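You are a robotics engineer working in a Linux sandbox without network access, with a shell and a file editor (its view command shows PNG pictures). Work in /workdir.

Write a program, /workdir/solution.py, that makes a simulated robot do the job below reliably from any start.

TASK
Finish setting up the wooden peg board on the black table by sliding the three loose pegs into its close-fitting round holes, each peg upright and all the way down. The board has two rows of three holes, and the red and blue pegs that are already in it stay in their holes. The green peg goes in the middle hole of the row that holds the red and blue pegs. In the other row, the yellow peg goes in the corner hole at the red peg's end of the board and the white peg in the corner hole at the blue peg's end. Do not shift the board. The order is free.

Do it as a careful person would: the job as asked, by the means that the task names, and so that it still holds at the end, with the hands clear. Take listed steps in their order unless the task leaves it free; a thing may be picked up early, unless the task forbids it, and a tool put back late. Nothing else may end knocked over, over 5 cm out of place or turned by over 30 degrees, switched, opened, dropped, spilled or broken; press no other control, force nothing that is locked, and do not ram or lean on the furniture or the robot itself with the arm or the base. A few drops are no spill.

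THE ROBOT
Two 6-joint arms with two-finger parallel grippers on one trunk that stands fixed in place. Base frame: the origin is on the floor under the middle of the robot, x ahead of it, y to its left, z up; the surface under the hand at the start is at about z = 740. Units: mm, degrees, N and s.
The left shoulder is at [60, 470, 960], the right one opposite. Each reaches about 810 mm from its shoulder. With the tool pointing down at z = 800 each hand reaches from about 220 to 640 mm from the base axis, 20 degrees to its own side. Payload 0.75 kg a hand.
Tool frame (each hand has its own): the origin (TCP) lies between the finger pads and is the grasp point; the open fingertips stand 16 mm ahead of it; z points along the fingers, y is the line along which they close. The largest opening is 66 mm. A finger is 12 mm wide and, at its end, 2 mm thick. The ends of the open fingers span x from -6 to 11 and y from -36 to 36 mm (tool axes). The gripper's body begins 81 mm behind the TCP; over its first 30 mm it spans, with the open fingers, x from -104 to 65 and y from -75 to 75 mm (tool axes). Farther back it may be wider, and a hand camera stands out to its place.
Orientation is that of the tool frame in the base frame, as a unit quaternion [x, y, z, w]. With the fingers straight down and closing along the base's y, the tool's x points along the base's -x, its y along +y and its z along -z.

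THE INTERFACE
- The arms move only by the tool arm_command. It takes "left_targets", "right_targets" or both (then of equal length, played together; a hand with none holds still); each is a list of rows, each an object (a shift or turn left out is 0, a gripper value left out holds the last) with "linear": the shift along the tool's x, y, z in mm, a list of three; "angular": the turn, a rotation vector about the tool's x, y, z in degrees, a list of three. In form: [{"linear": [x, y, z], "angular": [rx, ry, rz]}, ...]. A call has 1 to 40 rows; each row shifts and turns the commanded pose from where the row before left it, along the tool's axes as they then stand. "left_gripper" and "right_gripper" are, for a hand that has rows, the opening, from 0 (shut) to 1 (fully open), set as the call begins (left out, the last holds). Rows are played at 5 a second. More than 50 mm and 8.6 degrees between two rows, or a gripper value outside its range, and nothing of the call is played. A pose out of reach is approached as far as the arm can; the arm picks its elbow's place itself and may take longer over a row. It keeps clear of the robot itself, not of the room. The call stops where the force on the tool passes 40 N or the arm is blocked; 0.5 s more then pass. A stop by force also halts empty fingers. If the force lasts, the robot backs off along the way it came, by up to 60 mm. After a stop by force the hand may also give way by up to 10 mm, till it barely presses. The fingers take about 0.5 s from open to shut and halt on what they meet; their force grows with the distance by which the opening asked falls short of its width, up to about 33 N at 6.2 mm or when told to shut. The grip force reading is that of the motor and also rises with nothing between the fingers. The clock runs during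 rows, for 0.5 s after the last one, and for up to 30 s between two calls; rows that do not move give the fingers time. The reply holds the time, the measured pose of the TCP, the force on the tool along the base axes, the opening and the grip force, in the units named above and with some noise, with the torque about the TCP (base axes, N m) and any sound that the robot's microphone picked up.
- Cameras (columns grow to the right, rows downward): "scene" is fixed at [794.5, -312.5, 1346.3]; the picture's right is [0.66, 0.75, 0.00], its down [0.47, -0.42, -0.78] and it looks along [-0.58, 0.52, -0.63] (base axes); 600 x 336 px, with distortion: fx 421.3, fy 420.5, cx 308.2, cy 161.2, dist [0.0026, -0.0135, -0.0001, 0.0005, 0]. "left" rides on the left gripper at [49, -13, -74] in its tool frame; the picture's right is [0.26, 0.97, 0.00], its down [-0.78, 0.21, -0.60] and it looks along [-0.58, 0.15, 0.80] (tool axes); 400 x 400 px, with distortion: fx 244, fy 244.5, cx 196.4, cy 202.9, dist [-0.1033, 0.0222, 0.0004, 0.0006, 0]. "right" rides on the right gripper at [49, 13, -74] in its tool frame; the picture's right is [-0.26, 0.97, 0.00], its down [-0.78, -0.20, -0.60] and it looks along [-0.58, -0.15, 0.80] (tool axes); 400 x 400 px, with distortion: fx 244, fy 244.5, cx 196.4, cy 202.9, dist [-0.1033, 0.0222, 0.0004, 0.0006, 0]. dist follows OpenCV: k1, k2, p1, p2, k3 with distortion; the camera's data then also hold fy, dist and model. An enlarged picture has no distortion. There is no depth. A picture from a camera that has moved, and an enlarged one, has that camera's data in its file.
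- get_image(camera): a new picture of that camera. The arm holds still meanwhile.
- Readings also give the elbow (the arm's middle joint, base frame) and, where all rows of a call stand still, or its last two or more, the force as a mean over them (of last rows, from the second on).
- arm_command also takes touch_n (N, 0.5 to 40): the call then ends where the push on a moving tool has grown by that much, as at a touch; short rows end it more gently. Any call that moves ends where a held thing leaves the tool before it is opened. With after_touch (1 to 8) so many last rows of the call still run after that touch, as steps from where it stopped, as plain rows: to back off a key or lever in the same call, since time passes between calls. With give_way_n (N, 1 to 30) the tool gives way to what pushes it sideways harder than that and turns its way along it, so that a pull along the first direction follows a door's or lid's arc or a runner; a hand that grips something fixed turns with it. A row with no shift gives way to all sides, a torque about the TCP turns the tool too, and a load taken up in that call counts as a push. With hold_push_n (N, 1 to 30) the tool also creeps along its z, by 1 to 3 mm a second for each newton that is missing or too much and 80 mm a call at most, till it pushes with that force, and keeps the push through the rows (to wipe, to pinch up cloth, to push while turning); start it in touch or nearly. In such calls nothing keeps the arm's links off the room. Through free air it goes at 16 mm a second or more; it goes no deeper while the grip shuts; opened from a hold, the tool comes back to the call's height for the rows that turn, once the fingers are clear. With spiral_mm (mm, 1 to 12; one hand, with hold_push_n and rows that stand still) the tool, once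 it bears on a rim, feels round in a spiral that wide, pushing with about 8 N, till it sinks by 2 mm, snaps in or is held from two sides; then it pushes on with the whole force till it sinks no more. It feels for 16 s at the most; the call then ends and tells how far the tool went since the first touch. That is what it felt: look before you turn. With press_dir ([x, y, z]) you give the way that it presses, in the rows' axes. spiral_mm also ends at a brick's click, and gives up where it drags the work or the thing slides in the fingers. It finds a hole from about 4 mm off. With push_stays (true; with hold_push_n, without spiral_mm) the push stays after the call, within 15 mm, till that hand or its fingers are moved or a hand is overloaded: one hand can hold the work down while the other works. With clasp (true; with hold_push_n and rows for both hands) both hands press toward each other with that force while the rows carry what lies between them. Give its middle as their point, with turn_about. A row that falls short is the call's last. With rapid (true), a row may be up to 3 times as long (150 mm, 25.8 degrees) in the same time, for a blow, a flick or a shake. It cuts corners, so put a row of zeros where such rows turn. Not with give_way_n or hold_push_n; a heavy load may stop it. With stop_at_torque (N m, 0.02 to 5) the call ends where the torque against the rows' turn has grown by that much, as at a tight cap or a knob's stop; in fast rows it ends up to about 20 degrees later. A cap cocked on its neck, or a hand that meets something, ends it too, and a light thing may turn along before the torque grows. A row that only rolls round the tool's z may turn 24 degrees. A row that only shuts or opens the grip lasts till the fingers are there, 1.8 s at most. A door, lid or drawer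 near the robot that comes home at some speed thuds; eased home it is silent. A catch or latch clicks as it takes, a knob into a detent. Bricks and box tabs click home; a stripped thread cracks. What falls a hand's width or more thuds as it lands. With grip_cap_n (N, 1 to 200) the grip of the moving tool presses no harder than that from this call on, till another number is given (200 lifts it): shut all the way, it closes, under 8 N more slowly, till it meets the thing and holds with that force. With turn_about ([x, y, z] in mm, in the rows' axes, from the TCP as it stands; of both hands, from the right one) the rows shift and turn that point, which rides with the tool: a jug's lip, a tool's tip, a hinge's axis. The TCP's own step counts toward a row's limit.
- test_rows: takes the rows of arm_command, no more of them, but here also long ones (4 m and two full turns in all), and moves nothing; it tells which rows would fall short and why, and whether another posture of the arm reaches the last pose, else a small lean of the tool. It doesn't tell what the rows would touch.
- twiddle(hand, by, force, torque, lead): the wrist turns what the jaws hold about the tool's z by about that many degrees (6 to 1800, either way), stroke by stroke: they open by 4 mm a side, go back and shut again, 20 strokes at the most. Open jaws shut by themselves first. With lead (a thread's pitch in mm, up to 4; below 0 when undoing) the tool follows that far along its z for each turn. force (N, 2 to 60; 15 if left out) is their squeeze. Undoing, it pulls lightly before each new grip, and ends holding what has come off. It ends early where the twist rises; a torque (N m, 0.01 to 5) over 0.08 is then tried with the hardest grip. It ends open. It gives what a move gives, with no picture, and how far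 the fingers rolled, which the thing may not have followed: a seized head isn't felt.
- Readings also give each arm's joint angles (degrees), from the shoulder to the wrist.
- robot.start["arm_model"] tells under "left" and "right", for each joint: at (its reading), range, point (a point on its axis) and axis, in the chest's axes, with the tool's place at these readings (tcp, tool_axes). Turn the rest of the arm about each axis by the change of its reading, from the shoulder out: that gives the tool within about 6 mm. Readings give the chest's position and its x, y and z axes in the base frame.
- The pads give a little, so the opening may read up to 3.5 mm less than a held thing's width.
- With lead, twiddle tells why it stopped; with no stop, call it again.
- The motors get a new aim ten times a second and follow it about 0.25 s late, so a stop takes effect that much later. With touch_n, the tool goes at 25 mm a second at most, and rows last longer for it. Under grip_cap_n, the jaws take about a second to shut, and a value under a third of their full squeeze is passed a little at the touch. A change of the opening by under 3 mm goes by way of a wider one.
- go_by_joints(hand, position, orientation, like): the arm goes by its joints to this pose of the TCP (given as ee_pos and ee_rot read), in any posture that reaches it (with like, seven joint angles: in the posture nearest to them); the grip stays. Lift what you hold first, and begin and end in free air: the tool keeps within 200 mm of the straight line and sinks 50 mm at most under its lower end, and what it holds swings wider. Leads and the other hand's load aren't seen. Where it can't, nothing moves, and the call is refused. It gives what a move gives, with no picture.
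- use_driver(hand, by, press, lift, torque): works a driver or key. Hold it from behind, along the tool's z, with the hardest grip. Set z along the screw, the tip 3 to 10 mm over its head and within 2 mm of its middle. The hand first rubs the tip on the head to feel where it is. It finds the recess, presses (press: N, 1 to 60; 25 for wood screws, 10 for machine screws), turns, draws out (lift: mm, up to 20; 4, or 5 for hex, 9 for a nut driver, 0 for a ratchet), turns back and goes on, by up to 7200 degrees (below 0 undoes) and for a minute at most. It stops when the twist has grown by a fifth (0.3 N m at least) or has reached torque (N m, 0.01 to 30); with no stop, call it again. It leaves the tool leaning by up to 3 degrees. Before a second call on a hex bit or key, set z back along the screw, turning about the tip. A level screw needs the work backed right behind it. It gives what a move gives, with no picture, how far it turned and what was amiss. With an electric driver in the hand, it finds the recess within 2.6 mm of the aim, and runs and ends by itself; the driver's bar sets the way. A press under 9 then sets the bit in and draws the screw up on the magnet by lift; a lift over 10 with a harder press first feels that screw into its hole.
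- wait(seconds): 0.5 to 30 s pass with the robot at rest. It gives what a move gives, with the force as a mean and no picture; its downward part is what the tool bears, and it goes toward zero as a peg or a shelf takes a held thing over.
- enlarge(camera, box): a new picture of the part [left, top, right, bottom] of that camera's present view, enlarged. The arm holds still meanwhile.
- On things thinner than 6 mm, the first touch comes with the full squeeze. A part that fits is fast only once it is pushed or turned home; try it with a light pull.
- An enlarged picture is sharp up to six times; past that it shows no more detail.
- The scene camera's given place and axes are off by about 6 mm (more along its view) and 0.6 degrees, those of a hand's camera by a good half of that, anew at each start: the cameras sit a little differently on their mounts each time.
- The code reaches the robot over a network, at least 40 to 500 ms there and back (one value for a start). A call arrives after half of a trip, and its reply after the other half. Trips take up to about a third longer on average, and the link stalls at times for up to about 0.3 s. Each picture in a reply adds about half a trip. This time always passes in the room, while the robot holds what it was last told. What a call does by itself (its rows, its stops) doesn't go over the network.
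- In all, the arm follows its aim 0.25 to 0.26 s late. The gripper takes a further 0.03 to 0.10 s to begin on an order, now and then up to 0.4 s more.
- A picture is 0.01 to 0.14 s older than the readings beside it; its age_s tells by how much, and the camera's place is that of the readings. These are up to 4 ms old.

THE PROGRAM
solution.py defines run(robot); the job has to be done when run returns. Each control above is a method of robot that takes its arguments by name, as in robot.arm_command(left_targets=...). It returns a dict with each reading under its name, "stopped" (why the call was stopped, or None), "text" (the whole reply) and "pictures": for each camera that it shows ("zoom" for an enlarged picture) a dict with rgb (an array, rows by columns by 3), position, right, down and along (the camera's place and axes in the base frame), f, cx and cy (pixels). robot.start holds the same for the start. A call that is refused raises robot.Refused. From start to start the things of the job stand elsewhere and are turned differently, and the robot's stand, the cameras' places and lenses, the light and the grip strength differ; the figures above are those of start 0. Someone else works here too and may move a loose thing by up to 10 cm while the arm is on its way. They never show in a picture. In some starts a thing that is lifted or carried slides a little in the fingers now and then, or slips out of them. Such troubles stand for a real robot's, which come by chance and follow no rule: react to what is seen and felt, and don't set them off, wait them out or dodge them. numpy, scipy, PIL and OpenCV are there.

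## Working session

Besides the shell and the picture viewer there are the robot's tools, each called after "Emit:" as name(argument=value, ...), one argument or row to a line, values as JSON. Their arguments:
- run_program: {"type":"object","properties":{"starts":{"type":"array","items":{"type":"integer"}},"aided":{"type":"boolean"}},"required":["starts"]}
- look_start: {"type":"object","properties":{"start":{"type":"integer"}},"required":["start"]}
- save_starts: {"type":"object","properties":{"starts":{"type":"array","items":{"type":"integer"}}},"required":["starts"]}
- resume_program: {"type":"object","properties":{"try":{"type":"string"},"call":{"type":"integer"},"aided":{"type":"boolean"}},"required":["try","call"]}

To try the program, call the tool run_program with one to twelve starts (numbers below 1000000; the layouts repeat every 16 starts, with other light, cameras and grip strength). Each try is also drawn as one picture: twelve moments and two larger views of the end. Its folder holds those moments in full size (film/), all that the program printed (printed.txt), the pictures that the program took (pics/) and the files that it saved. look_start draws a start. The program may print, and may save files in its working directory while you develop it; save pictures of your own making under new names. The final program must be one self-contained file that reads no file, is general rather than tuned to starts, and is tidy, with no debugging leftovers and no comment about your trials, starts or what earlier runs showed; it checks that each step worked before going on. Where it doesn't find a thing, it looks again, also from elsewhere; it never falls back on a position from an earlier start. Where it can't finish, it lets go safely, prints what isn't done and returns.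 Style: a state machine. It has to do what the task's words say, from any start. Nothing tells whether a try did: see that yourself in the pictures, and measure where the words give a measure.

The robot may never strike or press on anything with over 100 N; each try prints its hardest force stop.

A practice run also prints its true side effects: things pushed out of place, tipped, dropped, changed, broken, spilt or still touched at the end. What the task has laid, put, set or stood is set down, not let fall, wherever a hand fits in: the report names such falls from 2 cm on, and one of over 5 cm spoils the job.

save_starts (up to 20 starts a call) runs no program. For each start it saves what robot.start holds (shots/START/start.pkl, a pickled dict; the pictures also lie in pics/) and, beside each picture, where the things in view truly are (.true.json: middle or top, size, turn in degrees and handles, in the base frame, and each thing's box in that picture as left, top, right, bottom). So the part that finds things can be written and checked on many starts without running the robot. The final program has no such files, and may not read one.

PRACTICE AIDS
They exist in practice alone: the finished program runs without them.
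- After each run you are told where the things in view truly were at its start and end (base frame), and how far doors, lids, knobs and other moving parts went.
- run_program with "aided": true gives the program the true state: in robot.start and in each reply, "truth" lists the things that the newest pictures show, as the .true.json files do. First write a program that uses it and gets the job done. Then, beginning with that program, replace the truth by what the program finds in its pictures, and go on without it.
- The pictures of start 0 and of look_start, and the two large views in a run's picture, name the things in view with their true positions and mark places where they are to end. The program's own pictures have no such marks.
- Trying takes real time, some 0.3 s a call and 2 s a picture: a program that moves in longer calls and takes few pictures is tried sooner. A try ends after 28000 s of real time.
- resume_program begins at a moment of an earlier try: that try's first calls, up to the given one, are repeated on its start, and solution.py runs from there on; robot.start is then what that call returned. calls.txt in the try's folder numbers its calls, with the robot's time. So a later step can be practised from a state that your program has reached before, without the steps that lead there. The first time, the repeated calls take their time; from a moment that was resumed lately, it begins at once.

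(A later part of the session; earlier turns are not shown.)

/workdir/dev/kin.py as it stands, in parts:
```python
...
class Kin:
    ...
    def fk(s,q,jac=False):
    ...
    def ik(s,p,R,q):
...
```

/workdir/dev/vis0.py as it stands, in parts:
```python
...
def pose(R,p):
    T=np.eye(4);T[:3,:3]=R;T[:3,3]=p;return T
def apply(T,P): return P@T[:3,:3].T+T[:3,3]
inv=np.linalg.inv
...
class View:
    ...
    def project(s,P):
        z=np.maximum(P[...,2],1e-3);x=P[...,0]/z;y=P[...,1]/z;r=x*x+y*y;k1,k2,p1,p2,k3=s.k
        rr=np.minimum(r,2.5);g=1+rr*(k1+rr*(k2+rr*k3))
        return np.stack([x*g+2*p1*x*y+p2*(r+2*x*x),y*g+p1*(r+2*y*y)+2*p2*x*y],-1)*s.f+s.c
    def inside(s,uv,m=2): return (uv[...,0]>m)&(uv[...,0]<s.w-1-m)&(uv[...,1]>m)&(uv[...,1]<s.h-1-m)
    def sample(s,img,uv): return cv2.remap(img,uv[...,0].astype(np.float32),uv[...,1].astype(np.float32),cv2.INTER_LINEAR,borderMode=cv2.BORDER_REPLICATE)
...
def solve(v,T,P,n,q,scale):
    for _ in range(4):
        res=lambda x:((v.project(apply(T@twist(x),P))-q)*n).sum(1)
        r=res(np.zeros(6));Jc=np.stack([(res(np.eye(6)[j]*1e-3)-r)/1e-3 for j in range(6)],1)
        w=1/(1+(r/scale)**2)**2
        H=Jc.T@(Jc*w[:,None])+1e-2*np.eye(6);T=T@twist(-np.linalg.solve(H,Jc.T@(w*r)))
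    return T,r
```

```bash
cd /workdir; cat > dev/an3.py <<'EOF'
import pickle,sys,numpy as np
sys.path.insert(0,'dev')
from kin import *
np.set_printoptions(suppress=True,linewidth=200,precision=2,formatter={'float':lambda x:f'{x:6.2f}'})
st=pickle.load(open('shots/0/start.pkl','rb'));k=Kin(st,'right')
for f,sl in [('runs/003_start0',slice(0,100)),('runs/002_start0',slice(0,26))]:
  L=pickle.load(open(f+'/log.pkl','rb'))
  for tag,r,cmd in [l for l in L if 'right_ee_pos' in l[1]][sl]:
    q=np.array(r['right_joint angles'])[J]
    p,R,Jc=k.fk(q,True)
    qc=k.ik(*cmd['right'],q)
    tau=Jc[:3].T@np.array(r['right_ft_force'])*180/np.pi/1000+Jc[3:].T@np.array(r['right_ft_torque'])
    print(f'{tag:5s}',r['t'],'q',q[[1,2,4]],'q-qc',q-qc,'tau',tau)
EOF
python3 dev/an3.py; head -20 runs/003_start0/calls.txt | cut -c1-200
```

```text
move  2.3 q [ 25.20  62.80  92.70] q-qc [ -0.05   0.04  -0.05  -0.07  -0.04  -0.09] tau [  0.14  -0.29  -0.60   0.15  -0.35  -0.00]
move  5.5 q [ 37.60  55.40  72.20] q-qc [  0.05  -0.12  -0.31  -0.10   0.58   0.04] tau [  0.68   2.25   6.17   0.15   4.94  -0.00]
move  7.9 q [ 42.10  65.40  56.80] q-qc [ -0.15  -0.39  -1.18   0.00   0.83  -0.16] tau [  0.63  -3.60  -3.09   0.16  -0.90   0.00]
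v     10.3 q [ 42.20  65.80  56.50] q-qc [ -0.27  -0.30  -0.78   0.07   0.53  -0.41] tau [ -0.44  -2.35  -2.48  -0.14  -0.90  -0.02]
v     11.9 q [ 42.20  66.10  56.30] q-qc [ -0.19  -0.30  -0.47   0.04   0.33  -0.35] tau [ -0.38  -3.15  -2.95  -0.03  -1.00   0.02]
v     13.5 q [ 42.20  66.20  56.20] q-qc [ -0.30  -0.30  -0.36   0.11   0.22  -0.40] tau [ -0.62  -1.06   0.63  -0.13   0.94  -0.01]
v     15.1 q [ 42.20  66.20  56.20] q-qc [ -0.22  -0.31  -0.35   0.07   0.22  -0.25] tau [ -0.24  -1.82  -1.90   0.00  -0.79   0.03]
v     16.7 q [ 42.30  66.40  56.20] q-qc [ -0.00  -0.20  -0.16   0.01   0.22   0.00] tau [ -0.14  -2.65  -3.53  -0.01  -1.62   0.02]
v     18.3 q [ 42.30  66.40  56.20] q-qc [  0.01  -0.20  -0.17  -0.06   0.23   0.05] tau [  0.41  -0.90   0.03   0.12   0.45   0.04]
v     19.9 q [ 42.30  66.40  56.20] q-qc [  0.13  -0.20  -0.18  -0.13   0.23  -0.01] tau [  0.79  -0.40   0.41   0.17   0.60  -0.02]
v     21.5 q [ 42.30  66.40  56.20] q-qc [  0.15  -0.19  -0.18  -0.10   0.23   0.04] tau [  0.18  -0.23   0.84  -0.04   0.73  -0.03]
v     23.1 q [ 42.30  66.40  56.20] q-qc [  0.06  -0.20  -0.18  -0.06   0.23  -0.01] tau [  0.16   1.82   4.83  -0.04   3.03   0.00]
v     24.7 q [ 42.30  66.40  56.20] q-qc [  0.18  -0.20  -0.17  -0.13   0.23   0.13] tau [  0.39  -0.57   0.51   0.02   0.68  -0.02]
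v     26.3 q [ 42.30  66.40  56.20] q-qc [ -0.14  -0.20  -0.18  -0.06   0.23  -0.11] tau [ -0.05  -2.86  -2.76  -0.06  -0.95  -0.00]
v     27.9 q [ 42.40  66.40  56.20] q-qc [ -0.25  -0.09  -0.18   0.00   0.23  -0.36] tau [  0.02  -1.48  -1.96  -0.06  -0.91  -0.05]
u     29.5 q [ 42.40  66.40  56.20] q-qc [ -0.15  -0.53   0.63   0.00  -0.15  -0.36] tau [ -0.33   1.91   5.54  -0.13   3.56  -0.05]
u     31.1 q [ 42.70  65.20  56.70] q-qc [ -0.15  -0.67   0.25   0.00  -0.03  -0.26] tau [ -0.31   2.04   6.15  -0.02   4.05   0.04]
u     32.7 q [ 43.20  64.50  57.00] q-qc [ -0.15  -0.61   0.39   0.00  -0.12  -0.26] tau [ -0.26   2.27   6.45  -0.06   4.22   0.01]
u     34.3 q [ 43.60  63.70  57.40] q-qc [ -0.15  -0.66   0.43   0.00  -0.12  -0.26] tau [  0.27   2.36   6.31   0.03   4.10  -0.04]
u     35.9 q [ 43.60  63.70  57.40] q-qc [ -0.15  -0.21  -0.41   0.00   0.28  -0.26] tau [ -0.51  -2.86  -3.57  -0.10  -1.68   0.03]
u     37.5 q [ 43.60  64.70  57.00] q-qc [ -0.15   0.23  -0.25   0.00   0.27  -0.26] tau [ -0.37  -2.88  -4.59  -0.11  -2.42  -0.01]
u     39.1 q [ 43.60  65.00  56.90] q-qc [ -0.05   0.67  -0.77   0.00   0.55  -0.26] tau [ -0.28  -1.55  -4.15  -0.10  -2.57  -0.04]
u     40.7 q [ 43.60  66.30  56.30] q-qc [ -0.05   1.11  -0.28   0.00   0.33  -0.26] tau [ -0.20  -1.16  -5.28  -0.01  -3.62   0.03]
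u     42.3 q [ 43.60  66.90  56.00] q-qc [ -0.05   1.53  -0.48   0.00   0.40  -0.16] tau [  0.21  -0.99  -5.61   0.05  -3.89  -0.02]
u     43.9 q [ 43.50  67.60  55.60] q-qc [ -0.05   1.86  -0.57   0.01   0.37  -0.16] tau [ -0.09  -0.28  -5.75  -0.00  -4.27   0.01]
u     45.5 q [ 43.40  67.70  55.60] q-qc [ -0.05   1.33   0.32   0.00   0.00  -0.16] tau [ -0.25   3.83   2.69  -0.03   0.66   0.03]
u     47.1 q [ 43.40  67.30  55.60] q-qc [ -0.05   0.91   0.72   0.00  -0.37  -0.16] tau [ -0.09   3.84   4.22  -0.02   1.72   0.00]
z     48.7 q [ 43.30  66.70  56.80] q-qc [ -0.05   1.39   0.65   0.00  -0.28  -0.16] tau [ -0.05   3.27   1.20  -0.00  -0.42  -0.01]
z     50.3 q [ 43.00  66.30  57.80] q-qc [ -0.05   1.64   0.83   0.00  -0.41  -0.16] tau [  0.26   4.65   2.35   0.05  -0.08   0.00]
z     51.9 q [ 42.40  65.60  59.00] q-qc [ -0.05   1.55   0.77   0.00  -0.37  -0.16] tau [  0.54   4.80   3.05   0.18   0.41   0.02]
z     53.5 q [ 42.30  64.50  60.30] q-qc [ -0.05   1.94   0.36   0.00  -0.25  -0.16] tau [ -0.26   4.29   2.51  -0.06   0.17  -0.02]
z     55.1 q [ 42.20  64.80  59.50] q-qc [ -0.05   1.35  -0.03   0.00   0.13  -0.16] tau [  0.16  -1.31  -5.76   0.08  -4.02   0.01]
z     56.7 q [ 42.20  65.10  58.40] q-qc [ -0.05   0.84  -0.37   0.00   0.19  -0.16] tau [  0.10  -1.24  -4.16   0.04  -2.69   0.01]
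z     58.3 q [ 42.20  65.70  57.50] q-qc [ -0.05   0.29  -0.35   0.00   0.42  -0.16] tau [ -0.65  -2.59  -4.23  -0.16  -2.21  -0.01]
z     59.9 q [ 42.20  66.40  56.30] q-qc [ -0.05  -0.29  -0.18   0.00   0.33  -0.16] tau [ -0.11  -3.07  -3.82  -0.02  -1.69  -0.01]
z     61.5 q [ 42.30  66.70  55.30] q-qc [ -0.05  -0.80  -0.36   0.01   0.42  -0.16] tau [  0.87  -3.19  -2.77   0.16  -0.79  -0.05]
z     63.0 q [ 43.10  67.10  54.20] q-qc [ -0.05  -0.64  -0.38   0.01   0.38  -0.16] tau [  0.72  -2.92  -2.33   0.20  -0.55   0.02]
z     64.7 q [ 43.10  67.10  54.80] q-qc [ -0.05  -0.00   0.04   0.01  -0.08  -0.16] tau [  0.35   2.21   4.51   0.09   2.54  -0.03]
z     66.2 q [ 43.10  67.10  55.60] q-qc [ -0.05   0.61   0.52   0.00  -0.37  -0.16] tau [ -0.04   2.17   0.86  -0.05  -0.34  -0.01]
move  2.3 q [ 25.20  62.80  92.70] q-qc [ -0.05   0.04  -0.05  -0.07  -0.04  -0.09] tau [  0.14  -0.28  -0.58   0.15  -0.33  -0.00]
move  5.3 q [ 38.60  65.60  51.10] q-qc [  0.03  -0.42   0.23   0.21   0.45  -0.16] tau [  0.73   1.29   5.43   0.11   4.07  -0.03]
move  7.2 q [ 42.80  68.60  43.00] q-qc [ -0.07  -0.53  -0.88   0.31   0.77  -0.36] tau [  0.12  -3.13  -2.79  -0.01  -0.89   0.00]
move  10.0 q [ 40.60  66.30  50.20] q-qc [ -0.07   1.58   0.93   0.41  -0.45  -0.46] tau [  0.29   4.25   3.01   0.10   0.72   0.04]
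move  12.2 q [ 49.30  45.60  60.10] q-qc [  0.01   0.11  -0.94   0.11   0.79  -0.06] tau [ -0.71   3.69   7.13  -0.10   5.24   0.03]
move  14.2 q [ 51.60  49.90  53.20] q-qc [  0.01  -0.09  -1.54   0.01   1.29  -0.06] tau [ -0.65  -3.93  -3.12  -0.09  -1.08   0.02]
step0 16.0 q [ 51.60  50.00  53.20] q-qc [  0.09  -0.26  -1.11  -0.04   1.13   0.04] tau [ -0.27  -3.25  -2.29  -0.04  -0.61  -0.00]
step0 17.0 q [ 51.80  50.00  53.20] q-qc [  0.17  -0.23  -0.78  -0.08   0.97   0.14] tau [  0.31   0.43   3.03   0.10   2.67   0.04]
step0 18.0 q [ 51.90  50.00  53.20] q-qc [  0.15  -0.31  -0.45  -0.12   0.81   0.14] tau [  0.53   1.52   4.75   0.05   3.72  -0.01]
step0 19.0 q [ 52.20  49.60  53.30] q-qc [  0.13  -0.18  -0.51  -0.17   0.75   0.14] tau [  0.10   2.95   6.66  -0.08   4.79  -0.05]
step0 19.9 q [ 52.50  49.10  53.60] q-qc [  0.11  -0.06  -0.67  -0.11   0.88   0.14] tau [  0.41   2.48   6.21  -0.00   4.59  -0.04]
step0 20.9 q [ 52.80  48.60  53.70] q-qc [  0.09   0.06  -0.82  -0.05   0.82   0.04] tau [  0.47   2.86   6.60   0.08   4.82   0.01]
step0 21.9 q [ 52.80  48.60  53.70] q-qc [  0.01   0.24  -1.17  -0.01   0.98  -0.06] tau [ -0.04  -1.80  -1.21  -0.07  -0.34  -0.01]
step0 22.9 q [ 52.80  48.90  53.60] q-qc [ -0.07   0.42  -1.21   0.03   1.05  -0.16] tau [  0.13  -3.18  -3.97   0.03  -2.19  -0.00]
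step0 23.9 q [ 52.80  49.10  53.50] q-qc [ -0.15   0.59  -1.35   0.08   1.11  -0.26] tau [  0.81  -2.86  -4.18   0.14  -2.52  -0.05]
step0 24.9 q [ 52.90  49.50  53.30] q-qc [ -0.23   0.87  -1.28   0.12   1.07  -0.26] tau [ -0.29  -2.55  -4.39  -0.05  -2.82   0.00]
step0 25.9 q [ 52.90  49.50  53.30] q-qc [ -0.21   1.04  -1.61   0.06   1.23  -0.26] tau [ -1.07  -0.64  -1.45  -0.19  -1.06   0.03]
step0 26.8 q [ 52.90  50.00  53.00] q-qc [ -0.19   1.21  -1.44   0.11   1.09  -0.36] tau [ -0.28  -2.56  -4.52   0.01  -2.93   0.03]
step0 27.8 q [ 52.90  50.30  53.00] q-qc [ -0.27   1.38  -1.47   0.15   1.25  -0.36] tau [  0.32  -2.54  -5.08   0.15  -3.43   0.03]
step0 28.8 q [ 52.90  50.70  52.80] q-qc [ -0.25   1.54  -1.39   0.09   1.20  -0.36] tau [ -0.24  -2.28  -5.34   0.03  -3.77   0.05]
step0 29.8 q [ 52.80  51.40  52.50] q-qc [ -0.24   1.61  -1.01   0.14   1.06  -0.36] tau [  0.34  -1.79  -5.73   0.19  -4.27   0.05]
step0 30.8 q [ 52.80  51.50  52.40] q-qc [ -0.22   1.77  -1.22   0.08   1.11  -0.27] tau [ -0.24  -1.08  -4.56  -0.00  -3.61   0.02]
step0 31.7 q [ 52.80  51.90  52.30] q-qc [ -0.10   1.93  -1.14   0.13   1.16  -0.27] tau [ -1.01  -0.82  -5.53  -0.24  -4.41  -0.03]
step0 32.7 q [ 52.80  52.20  52.10] q-qc [ -0.08   2.09  -1.15   0.07   1.11  -0.17] tau [ -0.49  -1.37  -6.17  -0.07  -4.78   0.02]
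step0 33.7 q [ 52.70  52.30  52.00] q-qc [ -0.00   1.83  -0.74   0.03   0.86  -0.07] tau [ -0.03   1.21  -1.55   0.02  -1.83   0.02]
step0 34.7 q [ 52.70  52.30  52.00] q-qc [  0.08   1.67  -0.42  -0.02   0.71   0.03] tau [ -0.14   3.92   3.57   0.01   1.53   0.05]
1 2.3 s arm_command
2 5.5 s arm_command
3 5.8 s get_image
4 7.9 s arm_command
5 8.1 s get_image
6 8.5 s enlarge
7 9.0 s enlarge
8 10.3 s arm_command
9 10.6 s get_image
10 11.9 s arm_command
11 12.2 s get_image
12 13.5 s arm_command
13 13.8 s get_image
14 15.1 s arm_command
15 15.4 s get_image
16 16.7 s arm_command
17 17.0 s get_image
18 18.3 s arm_command
19 18.6 s get_image
20 19.9 s arm_command
```

```bash
cd /workdir; python3 -c "
import pickle,numpy as np,cv2
ims=[]
for s in [2,4,6,7,9,13]:
    d=pickle.load(open(f'shots/{s}/start.pkl','rb'))
    im=d['pictures']['right']['rgb'][90:400].astype(float)
    im=np.clip(im*2.6,0,255).astype(np.uint8)
    im=cv2.resize(im,None,fx=1.5,fy=1.5,interpolation=cv2.INTER_CUBIC)
    ims.append(im)
g=np.vstack([np.hstack(ims[2*i:2*i+2]) for i in range(3)])
cv2.imwrite(f'dev/b.png',g[...,::-1])
"
```

```text
(no output)
```

View /workdir/dev/b.png

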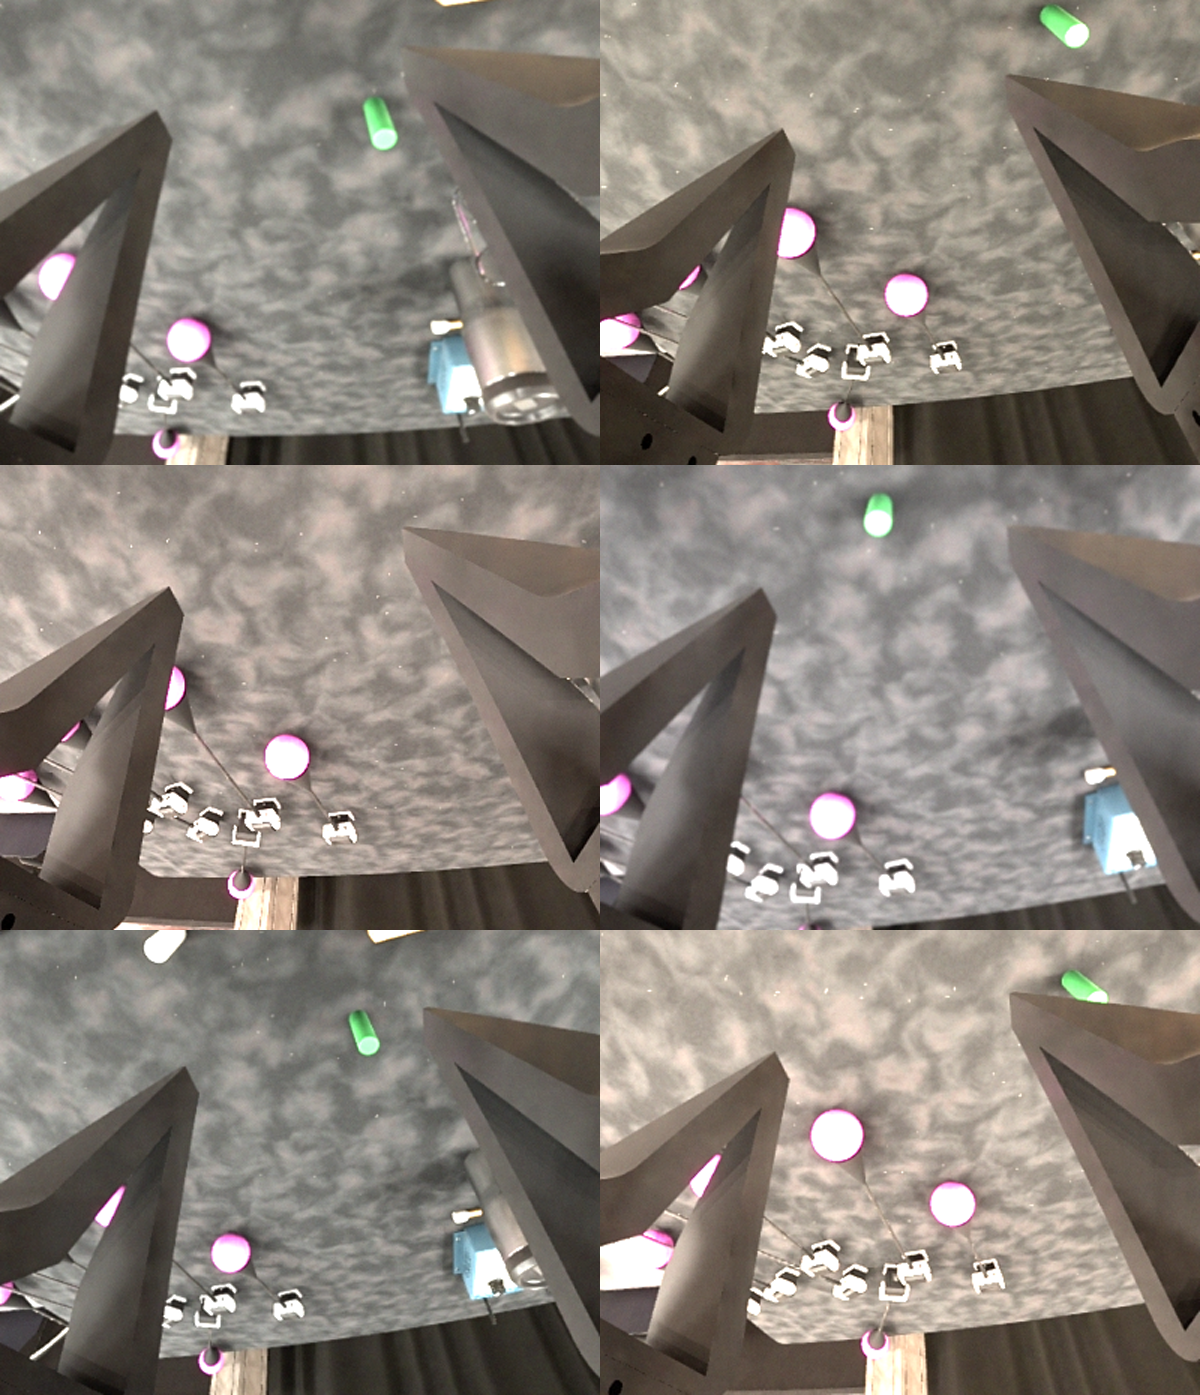

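```bash
cd /workdir; cat > dev/fing0.py <<'EOF'
import pickle,sys,numpy as np
sys.path.insert(0,'dev')
from vis0 import *
np.set_printoptions(suppress=True,linewidth=200,precision=1)
L=pickle.load(open('runs/002_start0/log.pkl','rb'))
ims=[]
for tag,r,cmd in L:
    if 'right_ee_pos' in r: last=r
    if tag in('hole100','hole50'):
        pic=r['pictures']['right'];v=View(pic)
        tool=pose(Rot.from_quat(last['right_ee_rot']).as_matrix(),last['right_ee_pos']);M=inv(tool)@v.T
        im=(255*(pic['rgb']/255.)**0.5).astype(np.uint8);im=cv2.resize(im,None,fx=2,fy=2,interpolation=cv2.INTER_CUBIC)
        w=last['right_grip_width']/2
        for s in(1,-1):
            for x in(-6,6):
                for z in (16,0,-20,-40):
                    uv=v.project(apply(inv(M),np.array([x,s*w,z])))*2+.5
                    cv2.circle(im,tuple(uv.astype(int)),2,(255,0,0) if x>0 else (0,255,0),-1)
        for k in range(0,800,100):
            cv2.line(im,(k,0),(k,8),(255,255,0));cv2.line(im,(0,k),(8,k),(255,255,0))
        ims.append(im)
print(M.round(3))
cv2.imwrite('dev/b.png',np.hstack(ims)[...,::-1])
EOF
python3 dev/fing0.py
```

```text
[[ -0.3  -0.8  -0.6  49. ]
 [  1.   -0.2  -0.2  13.3]
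 [  0.   -0.6   0.8 -74.5]
 [  0.    0.    0.    1. ]]
```

View /workdir/dev/b.png

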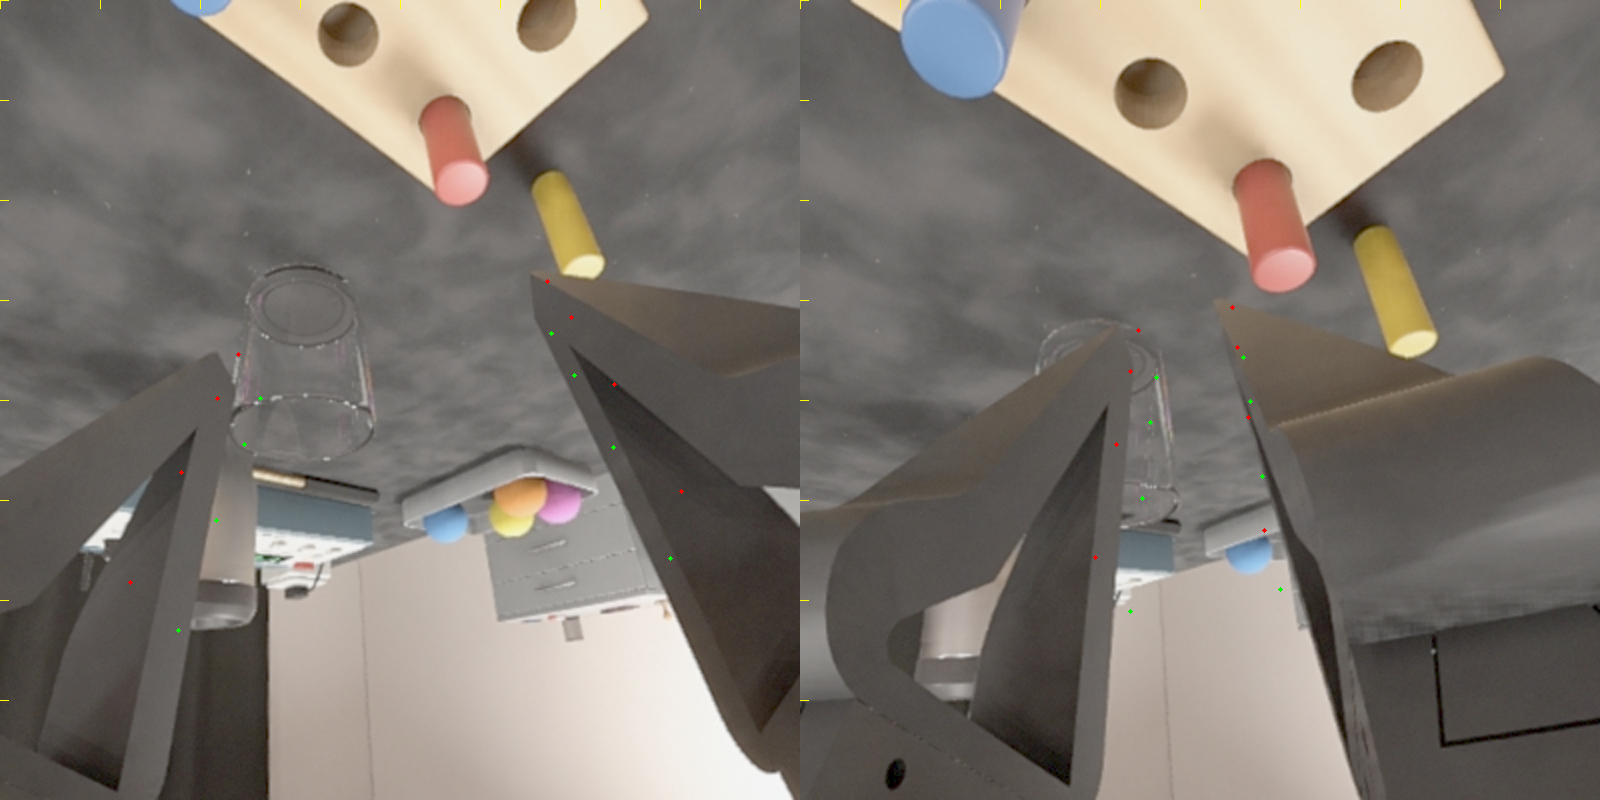

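Emit:
save_starts(
  starts=[16,17,18,19,20,21,22,23,24,25,26,27,28,29,30,31,32,33,34,35],
)

```text
shots/16: start.pkl, pics/000_scene.true.json, pics/000_right.true.json, pics/000_left.true.json
shots/17: start.pkl, pics/000_scene.true.json, pics/000_right.true.json, pics/000_left.true.json
shots/18: start.pkl, pics/000_scene.true.json, pics/000_right.true.json, pics/000_left.true.json
shots/19: start.pkl, pics/000_scene.true.json, pics/000_right.true.json, pics/000_left.true.json
shots/20: start.pkl, pics/000_scene.true.json, pics/000_right.true.json, pics/000_left.true.json
shots/21: start.pkl, pics/000_scene.true.json, pics/000_right.true.json, pics/000_left.true.json
shots/22: start.pkl, pics/000_scene.true.json, pics/000_right.true.json, pics/000_left.true.json
shots/23: start.pkl, pics/000_scene.true.json, pics/000_right.true.json, pics/000_left.true.json
shots/24: start.pkl, pics/000_scene.true.json, pics/000_right.true.json, pics/000_left.true.json
shots/25: start.pkl, pics/000_scene.true.json, pics/000_right.true.json, pics/000_left.true.json
shots/26: start.pkl, pics/000_scene.true.json, pics/000_right.true.json, pics/000_left.true.json
shots/27: start.pkl, pics/000_scene.true.json, pics/000_right.true.json, pics/000_left.true.json
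shots/28: start.pkl, pics/000_scene.true.json, pics/000_right.true.json, pics/000_left.true.json
shots/29: start.pkl, pics/000_scene.true.json, pics/000_right.true.json, pics/000_left.true.json
shots/30: start.pkl, pics/000_scene.true.json, pics/000_right.true.json, pics/000_left.true.json
shots/31: start.pkl, pics/000_scene.true.json, pics/000_right.true.json, pics/000_left.true.json
shots/32: start.pkl, pics/000_scene.true.json, pics/000_right.true.json, pics/000_left.true.json
shots/33: start.pkl, pics/000_scene.true.json, pics/000_right.true.json, pics/000_left.true.json
shots/34: start.pkl, pics/000_scene.true.json, pics/000_right.true.json, pics/000_left.true.json
shots/35: start.pkl, pics/000_scene.true.json, pics/000_right.true.json, pics/000_left.true.json
```

```bash
cd /workdir; cat > dev/fing1.py <<'EOF'
import pickle,sys,numpy as np,time
sys.path.insert(0,'dev')
from vis0 import *
from scipy.optimize import least_squares
np.set_printoptions(suppress=True,linewidth=200,precision=1)
def mk(pic,rep,h):
    v=View(pic);tool=pose(Rot.from_quat(rep[h+'_ee_rot']).as_matrix(),rep[h+'_ee_pos']);v.M=inv(tool)@v.T;v.gap=rep[h+'_grip_width']/2;return v
V=[]
for s in range(36):
    d=pickle.load(open(f'shots/{s}/start.pkl','rb'))
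    for h in('left','right'): V.append(mk(d['pictures'][h],d,h))
L=pickle.load(open('runs/002_start0/log.pkl','rb'));X={}
for tag,r,cmd in L:
    if 'right_ee_pos' in r: last=r
    if tag in('hole100','hole50'): X[tag]=mk(r['pictures']['right'],last,'right')
print(np.mean([v.M for v in V[1::2]],0).round(4).tolist());print(np.mean([v.M for v in V[0::2]],0).round(4).tolist())
def segs(p,gap):
    xa,xb,xd,xe,de,da,zt,xa2=p;out=[]
    for s in(1,-1):
        f=lambda x,d,z:np.array([x,s*(gap+d),z])
        out+=[(f(xb,0,zt),f(xd,0,-40)),(f(xa,0,zt),f(xb,0,zt)),(f(xa2,da,zt),f(xe,de,-5))]
    return out
def dist(v,t,seg,uv):
    P=seg[0]+np.linspace(-.3,1.3,60)[:,None]*(seg[1]-seg[0]);q=v.project(apply(inv(v.M),P-t))
    k=np.clip(np.linalg.norm(q-uv,axis=1).argmin(),0,58);d=q[k+1]-q[k];d/=np.linalg.norm(d)
    return d[0]*(uv-q[k])[1]-d[1]*(uv-q[k])[0]
man={'hole100':[(0,535,318),(0,700,660),(1,531,271),(1,535,318),(2,531,271),(2,800,310),(3,233,385),(3,172,710),(4,217,352),(4,233,385),(5,217,352),(5,0,478)],
     'hole50':[(2,417,299),(2,650,375),(3,334,370),(3,310,650),(4,318,323),(4,334,370),(5,318,323),(5,100,480)]}
def res(x):
    r=[dist(X[k],x[8:],segs(x[:8],X[k].gap)[i],(np.array([a,b])-.5)/2) for k in man for i,a,b in man[k]]
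    return np.r_[r,(x[6]-16)*3,x[5]-1,(x[7]-x[0]),x[1]+6]
o=least_squares(res,[6,-6,-6,15,15,1,16,6,0,0,0]);print(o.x,o.fun);p=o.x[:8]
def samples(p,gap):
    P=[];Tn=[];I=[]
    for i,(a,b) in enumerate(segs(p,gap)):
        n=[32,8,24][i%3];u=(np.arange(n)+.5)/n;P.append(a+u[:,None]*(b-a));Tn.append(np.tile((b-a)/np.linalg.norm(b-a),(n,1)));I+=[i]*n
    return np.vstack(P),np.vstack(Tn),np.array(I)
def search(v,p):
    P,Tn,I=samples(p,v.gap);Mi=inv(v.M);uv=v.project(apply(Mi,P));t=v.project(apply(Mi,P+.1*Tn))-uv;t/=np.linalg.norm(t,axis=1)[:,None];n=np.c_[-t[:,1],t[:,0]]
    g=cv2.GaussianBlur(np.log(v.img.mean(2)+10),(0,0),.8);G=np.dstack([cv2.Sobel(g,-1,1,0),cv2.Sobel(g,-1,0,1)])/8
    best=np.zeros(3)
    for span,step in((10,.8),(1,.2)):
        a=np.arange(-span,span+.01,step);ts=best+np.stack(np.meshgrid(a,a,a),-1).reshape(-1,3)
        q=v.project(apply(Mi,P[None]-ts[:,None]));e=(v.sample(G,q)*n).sum(-1)*v.inside(q)
        sc=np.abs(np.clip(e,-.04,.04).reshape(len(ts),-1,8).mean(2)).mean(1);best=ts[sc.argmax()]
    return best,sc.max(),G
for it in range(3):
    R=[search(v,p) for v in V];ts=np.array([r[0] for r in R]);print('mean',ts.mean(0),'sd',ts.std(0),'max',np.abs(ts).max(0),'score',np.percentile([r[1]*1000 for r in R],[0,10,50,100]))
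    obs=[]
    for v,(t,_,G) in zip(V,R):
        P,Tn,I=samples(p,v.gap);Mi=inv(v.M);uv=v.project(apply(Mi,P-t));tt=v.project(apply(Mi,P-t+.1*Tn))-uv;tt/=np.linalg.norm(tt,axis=1)[:,None];n=np.c_[-tt[:,1],tt[:,0]]
        ss=np.arange(-4,4.01,.25);e=np.abs((v.sample(G,uv[:,None]+ss[:,None]*n[:,None])*n[:,None]).sum(-1));k=e.argmax(1)
        obs.append((uv+ss[k][:,None]*n,n,v.inside(uv)&(e.max(1)>.015)&(np.abs(ss[k])<3.9),Mi))
    def res(x):
        T=x[8:].reshape(-1,3);P=samples(x[:8],32.95)[0]
        return np.r_[np.concatenate([((v.project(apply(Mi,P-t))-q)*n).sum(1)[ok] for v,t,(q,n,ok,Mi) in zip(V,T,obs)]),np.tile(T.mean(0)*.5,300),np.tile((x[:8]-p)*.3,10)]
    o=least_squares(res,np.r_[p,ts.ravel()],loss='soft_l1',f_scale=.5,max_nfev=12);p=o.x[:8];print('model',p,'rms',np.median(np.abs(o.fun)))
ts=o.x[8:].reshape(-1,3);print(ts[:12]);print('start0 right',[search(v,p)[:2] for v in X.values()])
ims=[]
for i in np.argsort([r[1] for r in R])[:12]:
    v=V[i];im=(255*(v.rgb/255.)**0.5).astype(np.uint8).copy()
    for q in v.project(apply(inv(v.M),samples(p,v.gap)[0]-R[i][0])):cv2.circle(im,tuple(q.round().astype(int)),0,(255,0,0),-1)
    ims.append(im[90:])
cv2.imwrite('dev/b.png',np.vstack([np.hstack(ims[4*i:4*i+4]) for i in range(3)])[...,::-1])
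EOF
time python3 dev/fing1.py
```

```text
[[-0.2562, -0.7757, -0.5767, 48.6053], [0.9666, -0.2054, -0.1532, 12.7053], [0.0004, -0.5967, 0.8025, -74.1346], [0.0, 0.0, 0.0, 1.0]]
[[0.2561, -0.7759, -0.5765, 48.5932], [0.9666, 0.2053, 0.1531, -13.0283], [-0.0004, -0.5965, 0.8026, -74.4422], [0.0, 0.0, 0.0, 1.0]]
[  3.   -6.  -15.5   6.7  10.7   1.   16.    3.   -6.6   2.3   3.3] [ 3.9 -7.5  3.5  3.8  0.3 -1.5  1.5 -6.8  0.5  1.2 -0.8  1.5  0.2 -0.1  0.4  4.5  0.9  2.   0.9 -2.9 -0.  -0.  -0.  -0. ]
mean [-5.2 -0.   0.1] sd [3.  3.  4.7] max [10.4  7.2 10.6] score [21.1 29.1 34.3 40. ]
model [  2.8  -3.8 -14.3  10.1   7.5  -0.3  14.8   5.8] rms 0.5620019932012266
mean [-3.6  0.1  0.7] sd [3.5 2.9 5. ] max [11.   7.4 11. ] score [26.9 31.2 34.8 40. ]
model [  2.7  -3.  -13.6  11.1   6.8  -0.5  13.9   6.9] rms 0.5564453186031199
mean [-2.7  0.1  0.4] sd [3.4 3.  5.1] max [10.2  7.6 11. ] score [28.3 31.6 34.7 39.8]
model [  2.7  -2.7 -13.3  11.4   6.6  -0.5  13.7   7.1] rms 0.5406524910138988
[[-1.6 -0.4 -1. ]
 [-2.1  3.6 -2. ]
 [-3.1  4.1 -5.9]
 [ 4.   0.7 -8.7]
 [-0.4 -0.2 -2. ]
 [-9.7 -1.2  8.4]
 [ 0.2 -1.6 -9.5]
 [-9.1 -1.4 11.2]
 [ 1.2 -2.1 -4.4]
 [ 2.7  0.2 -6.1]
 [ 0.2 -1.4 -4.4]
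 [-4.7 -4.2  8.3]]
start0 right [(array([-2. ,  2.8, -1. ]), np.float64(0.028500136900127496)), (array([-6.4,  1.4,  7.8]), np.float64(0.02398365463951809))]
real	3m47.199s
user	2m12.314s
sys	1m45.826s
```

View /workdir/dev/b.png

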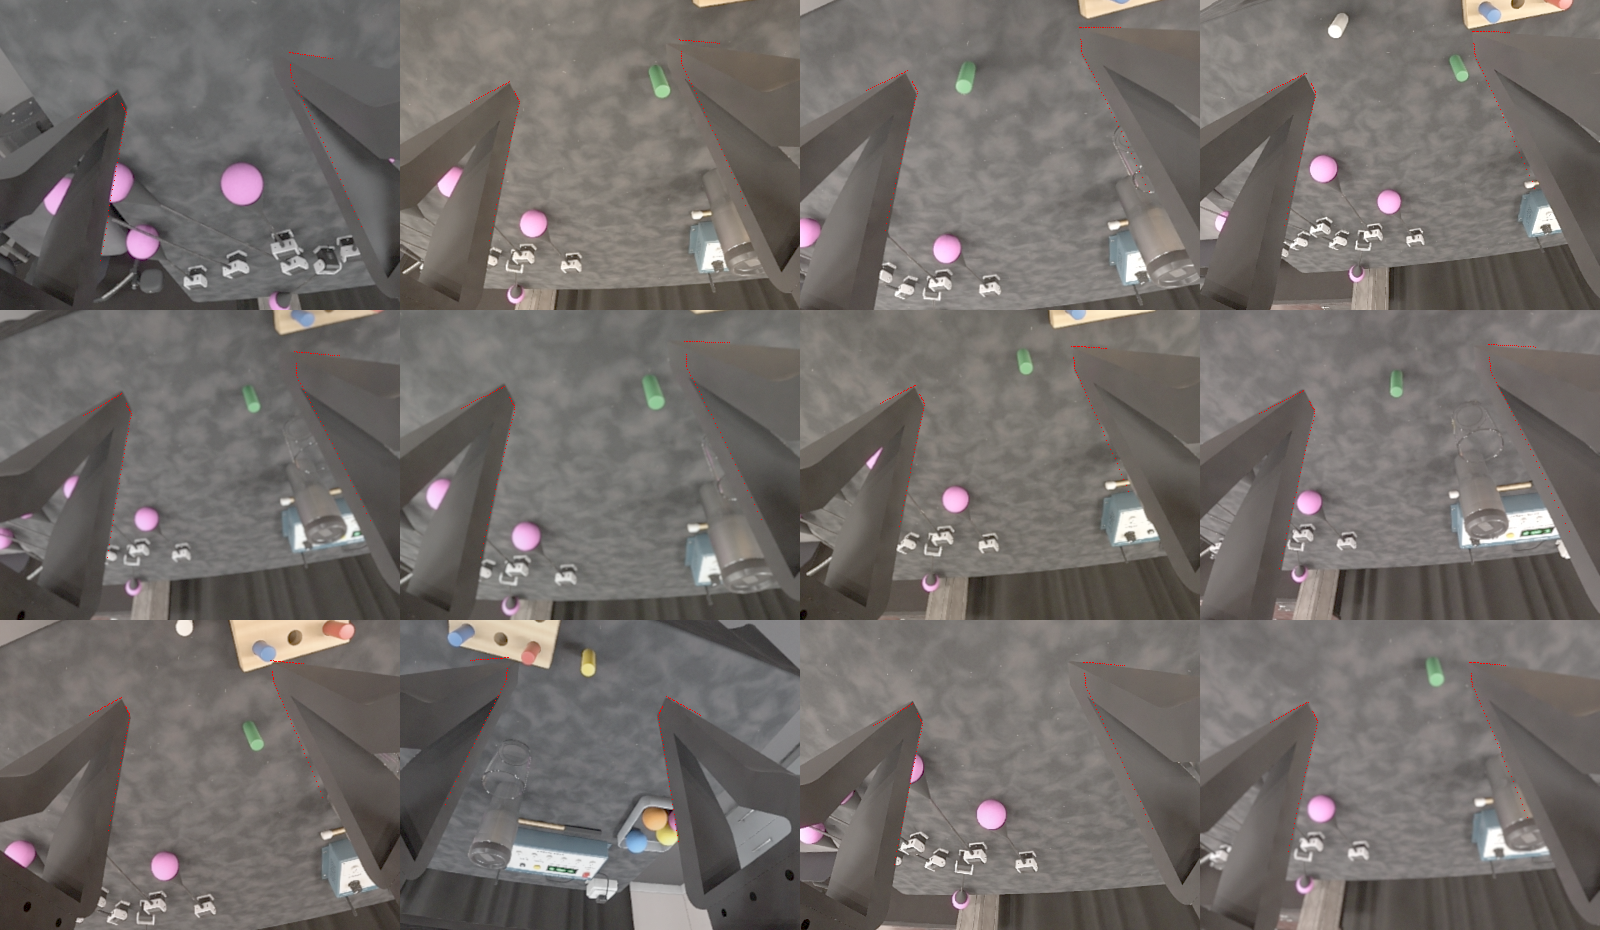

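```bash
cd /workdir; cat > dev/fing2.py <<'EOF'
import os;os.environ['OMP_NUM_THREADS']='1';os.environ['OPENBLAS_NUM_THREADS']='1'
import pickle,sys,numpy as np,time
sys.path.insert(0,'dev')
from vis0 import *
from scipy.optimize import least_squares
np.set_printoptions(suppress=True,linewidth=200,precision=1)
def mk(pic,rep,h):
    v=View(pic);tool=pose(Rot.from_quat(rep[h+'_ee_rot']).as_matrix(),rep[h+'_ee_pos']);v.M=inv(tool)@v.T;v.gap=rep[h+'_grip_width']/2
    g=np.log(v.img.mean(2)+10);v.G=np.dstack([cv2.Sobel(g,-1,1,0),cv2.Sobel(g,-1,0,1)])/8;return v
V=[]
for s in range(36):
    d=pickle.load(open(f'shots/{s}/start.pkl','rb'))
    for h in('left','right'): V.append(mk(d['pictures'][h],d,h))
L=pickle.load(open('runs/002_start0/log.pkl','rb'));X={}
for tag,r,cmd in L:
    if 'right_ee_pos' in r: last=r
    if tag in('hole100','hole50'): X[tag]=mk(r['pictures']['right'],last,'right')
# points: A tip near, B tip far, D far edge, E outer near edge, K cut-out apex, G cut-out far corner, H cut-out near edge
SEG=[(1,2,32),(0,1,8),(0,3,32),(4,5,24),(4,6,16)]
def pts(p,gap,s): return (p.reshape(-1,3)+[0,gap,0])*[1,s,1]
def dist(v,t,a,b,uv):
    P=a+np.linspace(-.3,1.5,80)[:,None]*(b-a);q=v.project(apply(inv(v.M),P-t))
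    k=np.clip(np.linalg.norm(q-uv,axis=1).argmin(),0,78);d=q[k+1]-q[k];d/=np.linalg.norm(d)
    return d[0]*(uv-q[k])[1]-d[1]*(uv-q[k])[0]
PT=[('hole100',1,0,531,271),('hole100',1,1,535,318),('hole100',1,4,571,346),('hole100',1,5,760,731),('hole100',-1,0,217,352),('hole100',-1,1,233,385),('hole100',-1,4,195,430),('hole100',-1,5,118,791),
    ('hole50',-1,0,318,323),('hole50',-1,4,308,405),('hole50',-1,5,270,785),('hole50',1,0,417,299)]
LN=[('hole100',1,1,2,700,660),('hole100',-1,1,2,172,710),('hole50',-1,1,2,310,650),('hole100',1,0,3,800,310),('hole100',-1,0,3,0,478),('hole50',1,0,3,650,375),('hole50',-1,0,3,150,445),
    ('hole100',1,4,6,740,486),('hole100',-1,4,6,90,540),('hole50',-1,4,6,225,537)]
p0=np.array([[6,0,16],[-6,0,16],[-6,0,-35],[15,15,-15],[-3,0,0],[-3,0,-50],[10,0,-20.]]).ravel()
def res(x):
    p,t=x[:21],x[21:];r=[]
    for k,s,i,a,b in PT: v=X[k];r+=list(v.project(apply(inv(v.M),pts(p,v.gap,s)[i]-t))-(np.array([a,b])-.5)/2)
    for k,s,i,j,a,b in LN: v=X[k];P=pts(p,v.gap,s);r.append(dist(v,t,P[i],P[j],(np.array([a,b])-.5)/2))
    return np.r_[r,(p-p0)*.01,p[[8,11,20]]-p0[[8,11,20]],t[[0,2]]]
o=least_squares(res,np.r_[p0,0,0,0]);p=o.x[:21];print(p.reshape(-1,3).round(1).tolist(),o.x[21:],np.abs(o.fun).max())
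def samples(p,gap):
    P=[];Tn=[]
    for s in(1,-1):
        Q=pts(p,gap,s)
        for i,j,n in SEG:
            a,b=Q[i],Q[j];u=(np.arange(n)+.5)/n;P.append(a+u[:,None]*(b-a));Tn.append(np.tile((b-a)/np.linalg.norm(b-a),(n,1)))
    return np.vstack(P),np.vstack(Tn)
def normals(v,P,Tn):
    Mi=inv(v.M);uv=v.project(apply(Mi,P));t=v.project(apply(Mi,P+.1*Tn))-uv;t/=np.linalg.norm(t,axis=1)[:,None];return uv,np.c_[-t[:,1],t[:,0]]
def search(v,p):
    P,Tn=samples(p,v.gap);uv,n=normals(v,P,Tn);Pc=apply(inv(v.M),P).astype(np.float32);best=np.zeros(3)
    for span,step in(((8,8,12),(.6,.6,1.5)),((.8,.8,1.5),(.2,.2,.3))):
        ts=best+np.stack(np.meshgrid(*[np.arange(-a,a+.01,b) for a,b in zip(span,step)]),-1).reshape(-1,3)
        sc=[]
        for c in np.array_split(ts,20):
            q=v.project(Pc[None]-c[:,None].astype(np.float32));e=(v.sample(v.G,q)*n).sum(-1)*v.inside(q)
            sc.append(np.abs(np.clip(e,-.03,.03).reshape(len(c),-1,8).mean(2)).mean(1))
        sc=np.concatenate(sc);best=ts[sc.argmax()]
    return v.M[:3,:3]@best,sc.max()
for it in range(3):
    R=[search(v,p) for v in V];ts=np.array([r[0] for r in R]);print('mean',ts.mean(0),'sd',ts.std(0),'max',np.abs(ts).max(0),'score',np.percentile([r[1]*1000 for r in R],[0,10,50,100]))
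    ts=np.vstack([ts,[search(X['hole50'],p)[0]]]);W=V+[X['hole50']]
    for _ in range(2):
        obs=[]
        for v,t in zip(W,ts):
            P,Tn=samples(p,v.gap);uv,n=normals(v,P-t,Tn)
            ss=np.arange(-3,3.01,.25);e=np.abs((v.sample(v.G,uv[:,None]+ss[:,None]*n[:,None])*n[:,None]).sum(-1));k=e.argmax(1)
            obs.append((uv+ss[k][:,None]*n,n,v.inside(uv)&(e.max(1)>.015)&(np.abs(ss[k])<2.9),inv(v.M)))
        for _ in range(3):
            N=21+3*len(W);H=np.zeros((N,N));g=np.zeros(N);rr=[]
            for m,(v,t,(q,n,ok,Mi)) in enumerate(zip(W,ts,obs)):
                f=lambda x:((v.project(apply(Mi,samples(x[:21],v.gap)[0]-x[21:]))-q)*n).sum(1)[ok]
                x=np.r_[p,t];r=f(x);Jm=np.stack([(f(x+np.eye(24)[j]*1e-3)-r)/1e-3 for j in range(24)],1);w=1/(1+r**2)*(10 if m==72 else 1);ix=np.r_[0:21,21+3*m:24+3*m]
                H[np.ix_(ix,ix)]+=Jm.T@(Jm*w[:,None]);g[ix]+=Jm.T@(w*r);rr.append(r)
            d=-np.linalg.solve(H+np.eye(N)*1.,g);p=p+d[:21];ts=ts+d[21:].reshape(-1,3)
        mean=ts[:72].mean(0)*[1,0,1];ts-=mean;p=(p.reshape(-1,3)-mean).ravel()
    print('model',p.reshape(-1,3).round(1).tolist(),'med',np.median(np.abs(np.concatenate(rr))).round(2))
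print('start0 right',ts[1],[search(v,p) for v in X.values()])
ims=[]
for i in np.argsort([r[1] for r in R])[:8]:
    v=V[i];im=(255*(v.rgb/255.)**0.5).astype(np.uint8).copy()
    for q in v.project(apply(inv(v.M),samples(p,v.gap)[0]-ts[i])):cv2.circle(im,tuple(q.round().astype(int)),0,(255,0,0),-1)
    ims.append(im[90:])
cv2.imwrite('dev/b.png',np.vstack([np.hstack(ims[4*i:4*i+4]) for i in range(2)])[...,::-1])
EOF
time python3 dev/fing2.py
```

```text
[[9.1, 0.2, 14.7], [1.9, -1.3, 10.5], [-17.3, 4.7, -35.0], [14.3, 14.7, -15.0], [3.7, 1.3, -5.4], [-16.5, 7.1, -56.8], [6.2, 3.1, -20.0]] [ 0.   2.9 -0. ] 3.6419337288648816
mean [ 0.9  0.5 -2.7] sd [3.5 2.3 3.9] max [ 7.6  5.3 10. ] score [23.  23.9 27.1 29.7]
model [[7.8, 0.7, 18.0], [-1.6, -0.1, 15.9], [-19.7, 5.1, -32.5], [13.4, 15.1, -11.6], [1.8, 1.8, -2.0], [-17.6, 7.3, -54.3], [5.1, 3.1, -16.6]] med 0.28
mean [-0.1  0.5  0.1] sd [3.5 2.3 4. ] max [8.8 5.2 9.8] score [22.9 23.9 27.3 29.7]
model [[7.7, 0.8, 18.2], [-1.7, -0.0, 16.1], [-20.2, 5.2, -33.4], [13.3, 15.2, -11.4], [1.7, 1.9, -1.8], [-18.0, 7.5, -54.9], [4.8, 3.1, -15.3]] med 0.28
mean [-0.2  0.5  0.2] sd [3.5 2.3 4. ] max [ 8.8  5.2 10.1] score [22.8 24.  27.3 29.8]
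model [[7.8, 0.7, 18.0], [-1.6, -0.1, 15.9], [-20.4, 5.2, -34.3], [13.4, 15.1, -11.6], [1.8, 1.8, -2.1], [-17.9, 7.4, -55.2], [4.8, 2.8, -14.5]] med 0.28
start0 right [-0.7  4.1  1.3] [(array([-0.8,  3.3,  2.3]), np.float64(0.027049174030585644)), (array([-1.1,  3.2,  1.7]), np.float64(0.025790021917032068))]
real	1m16.334s
user	1m16.165s
sys	0m4.711s
```

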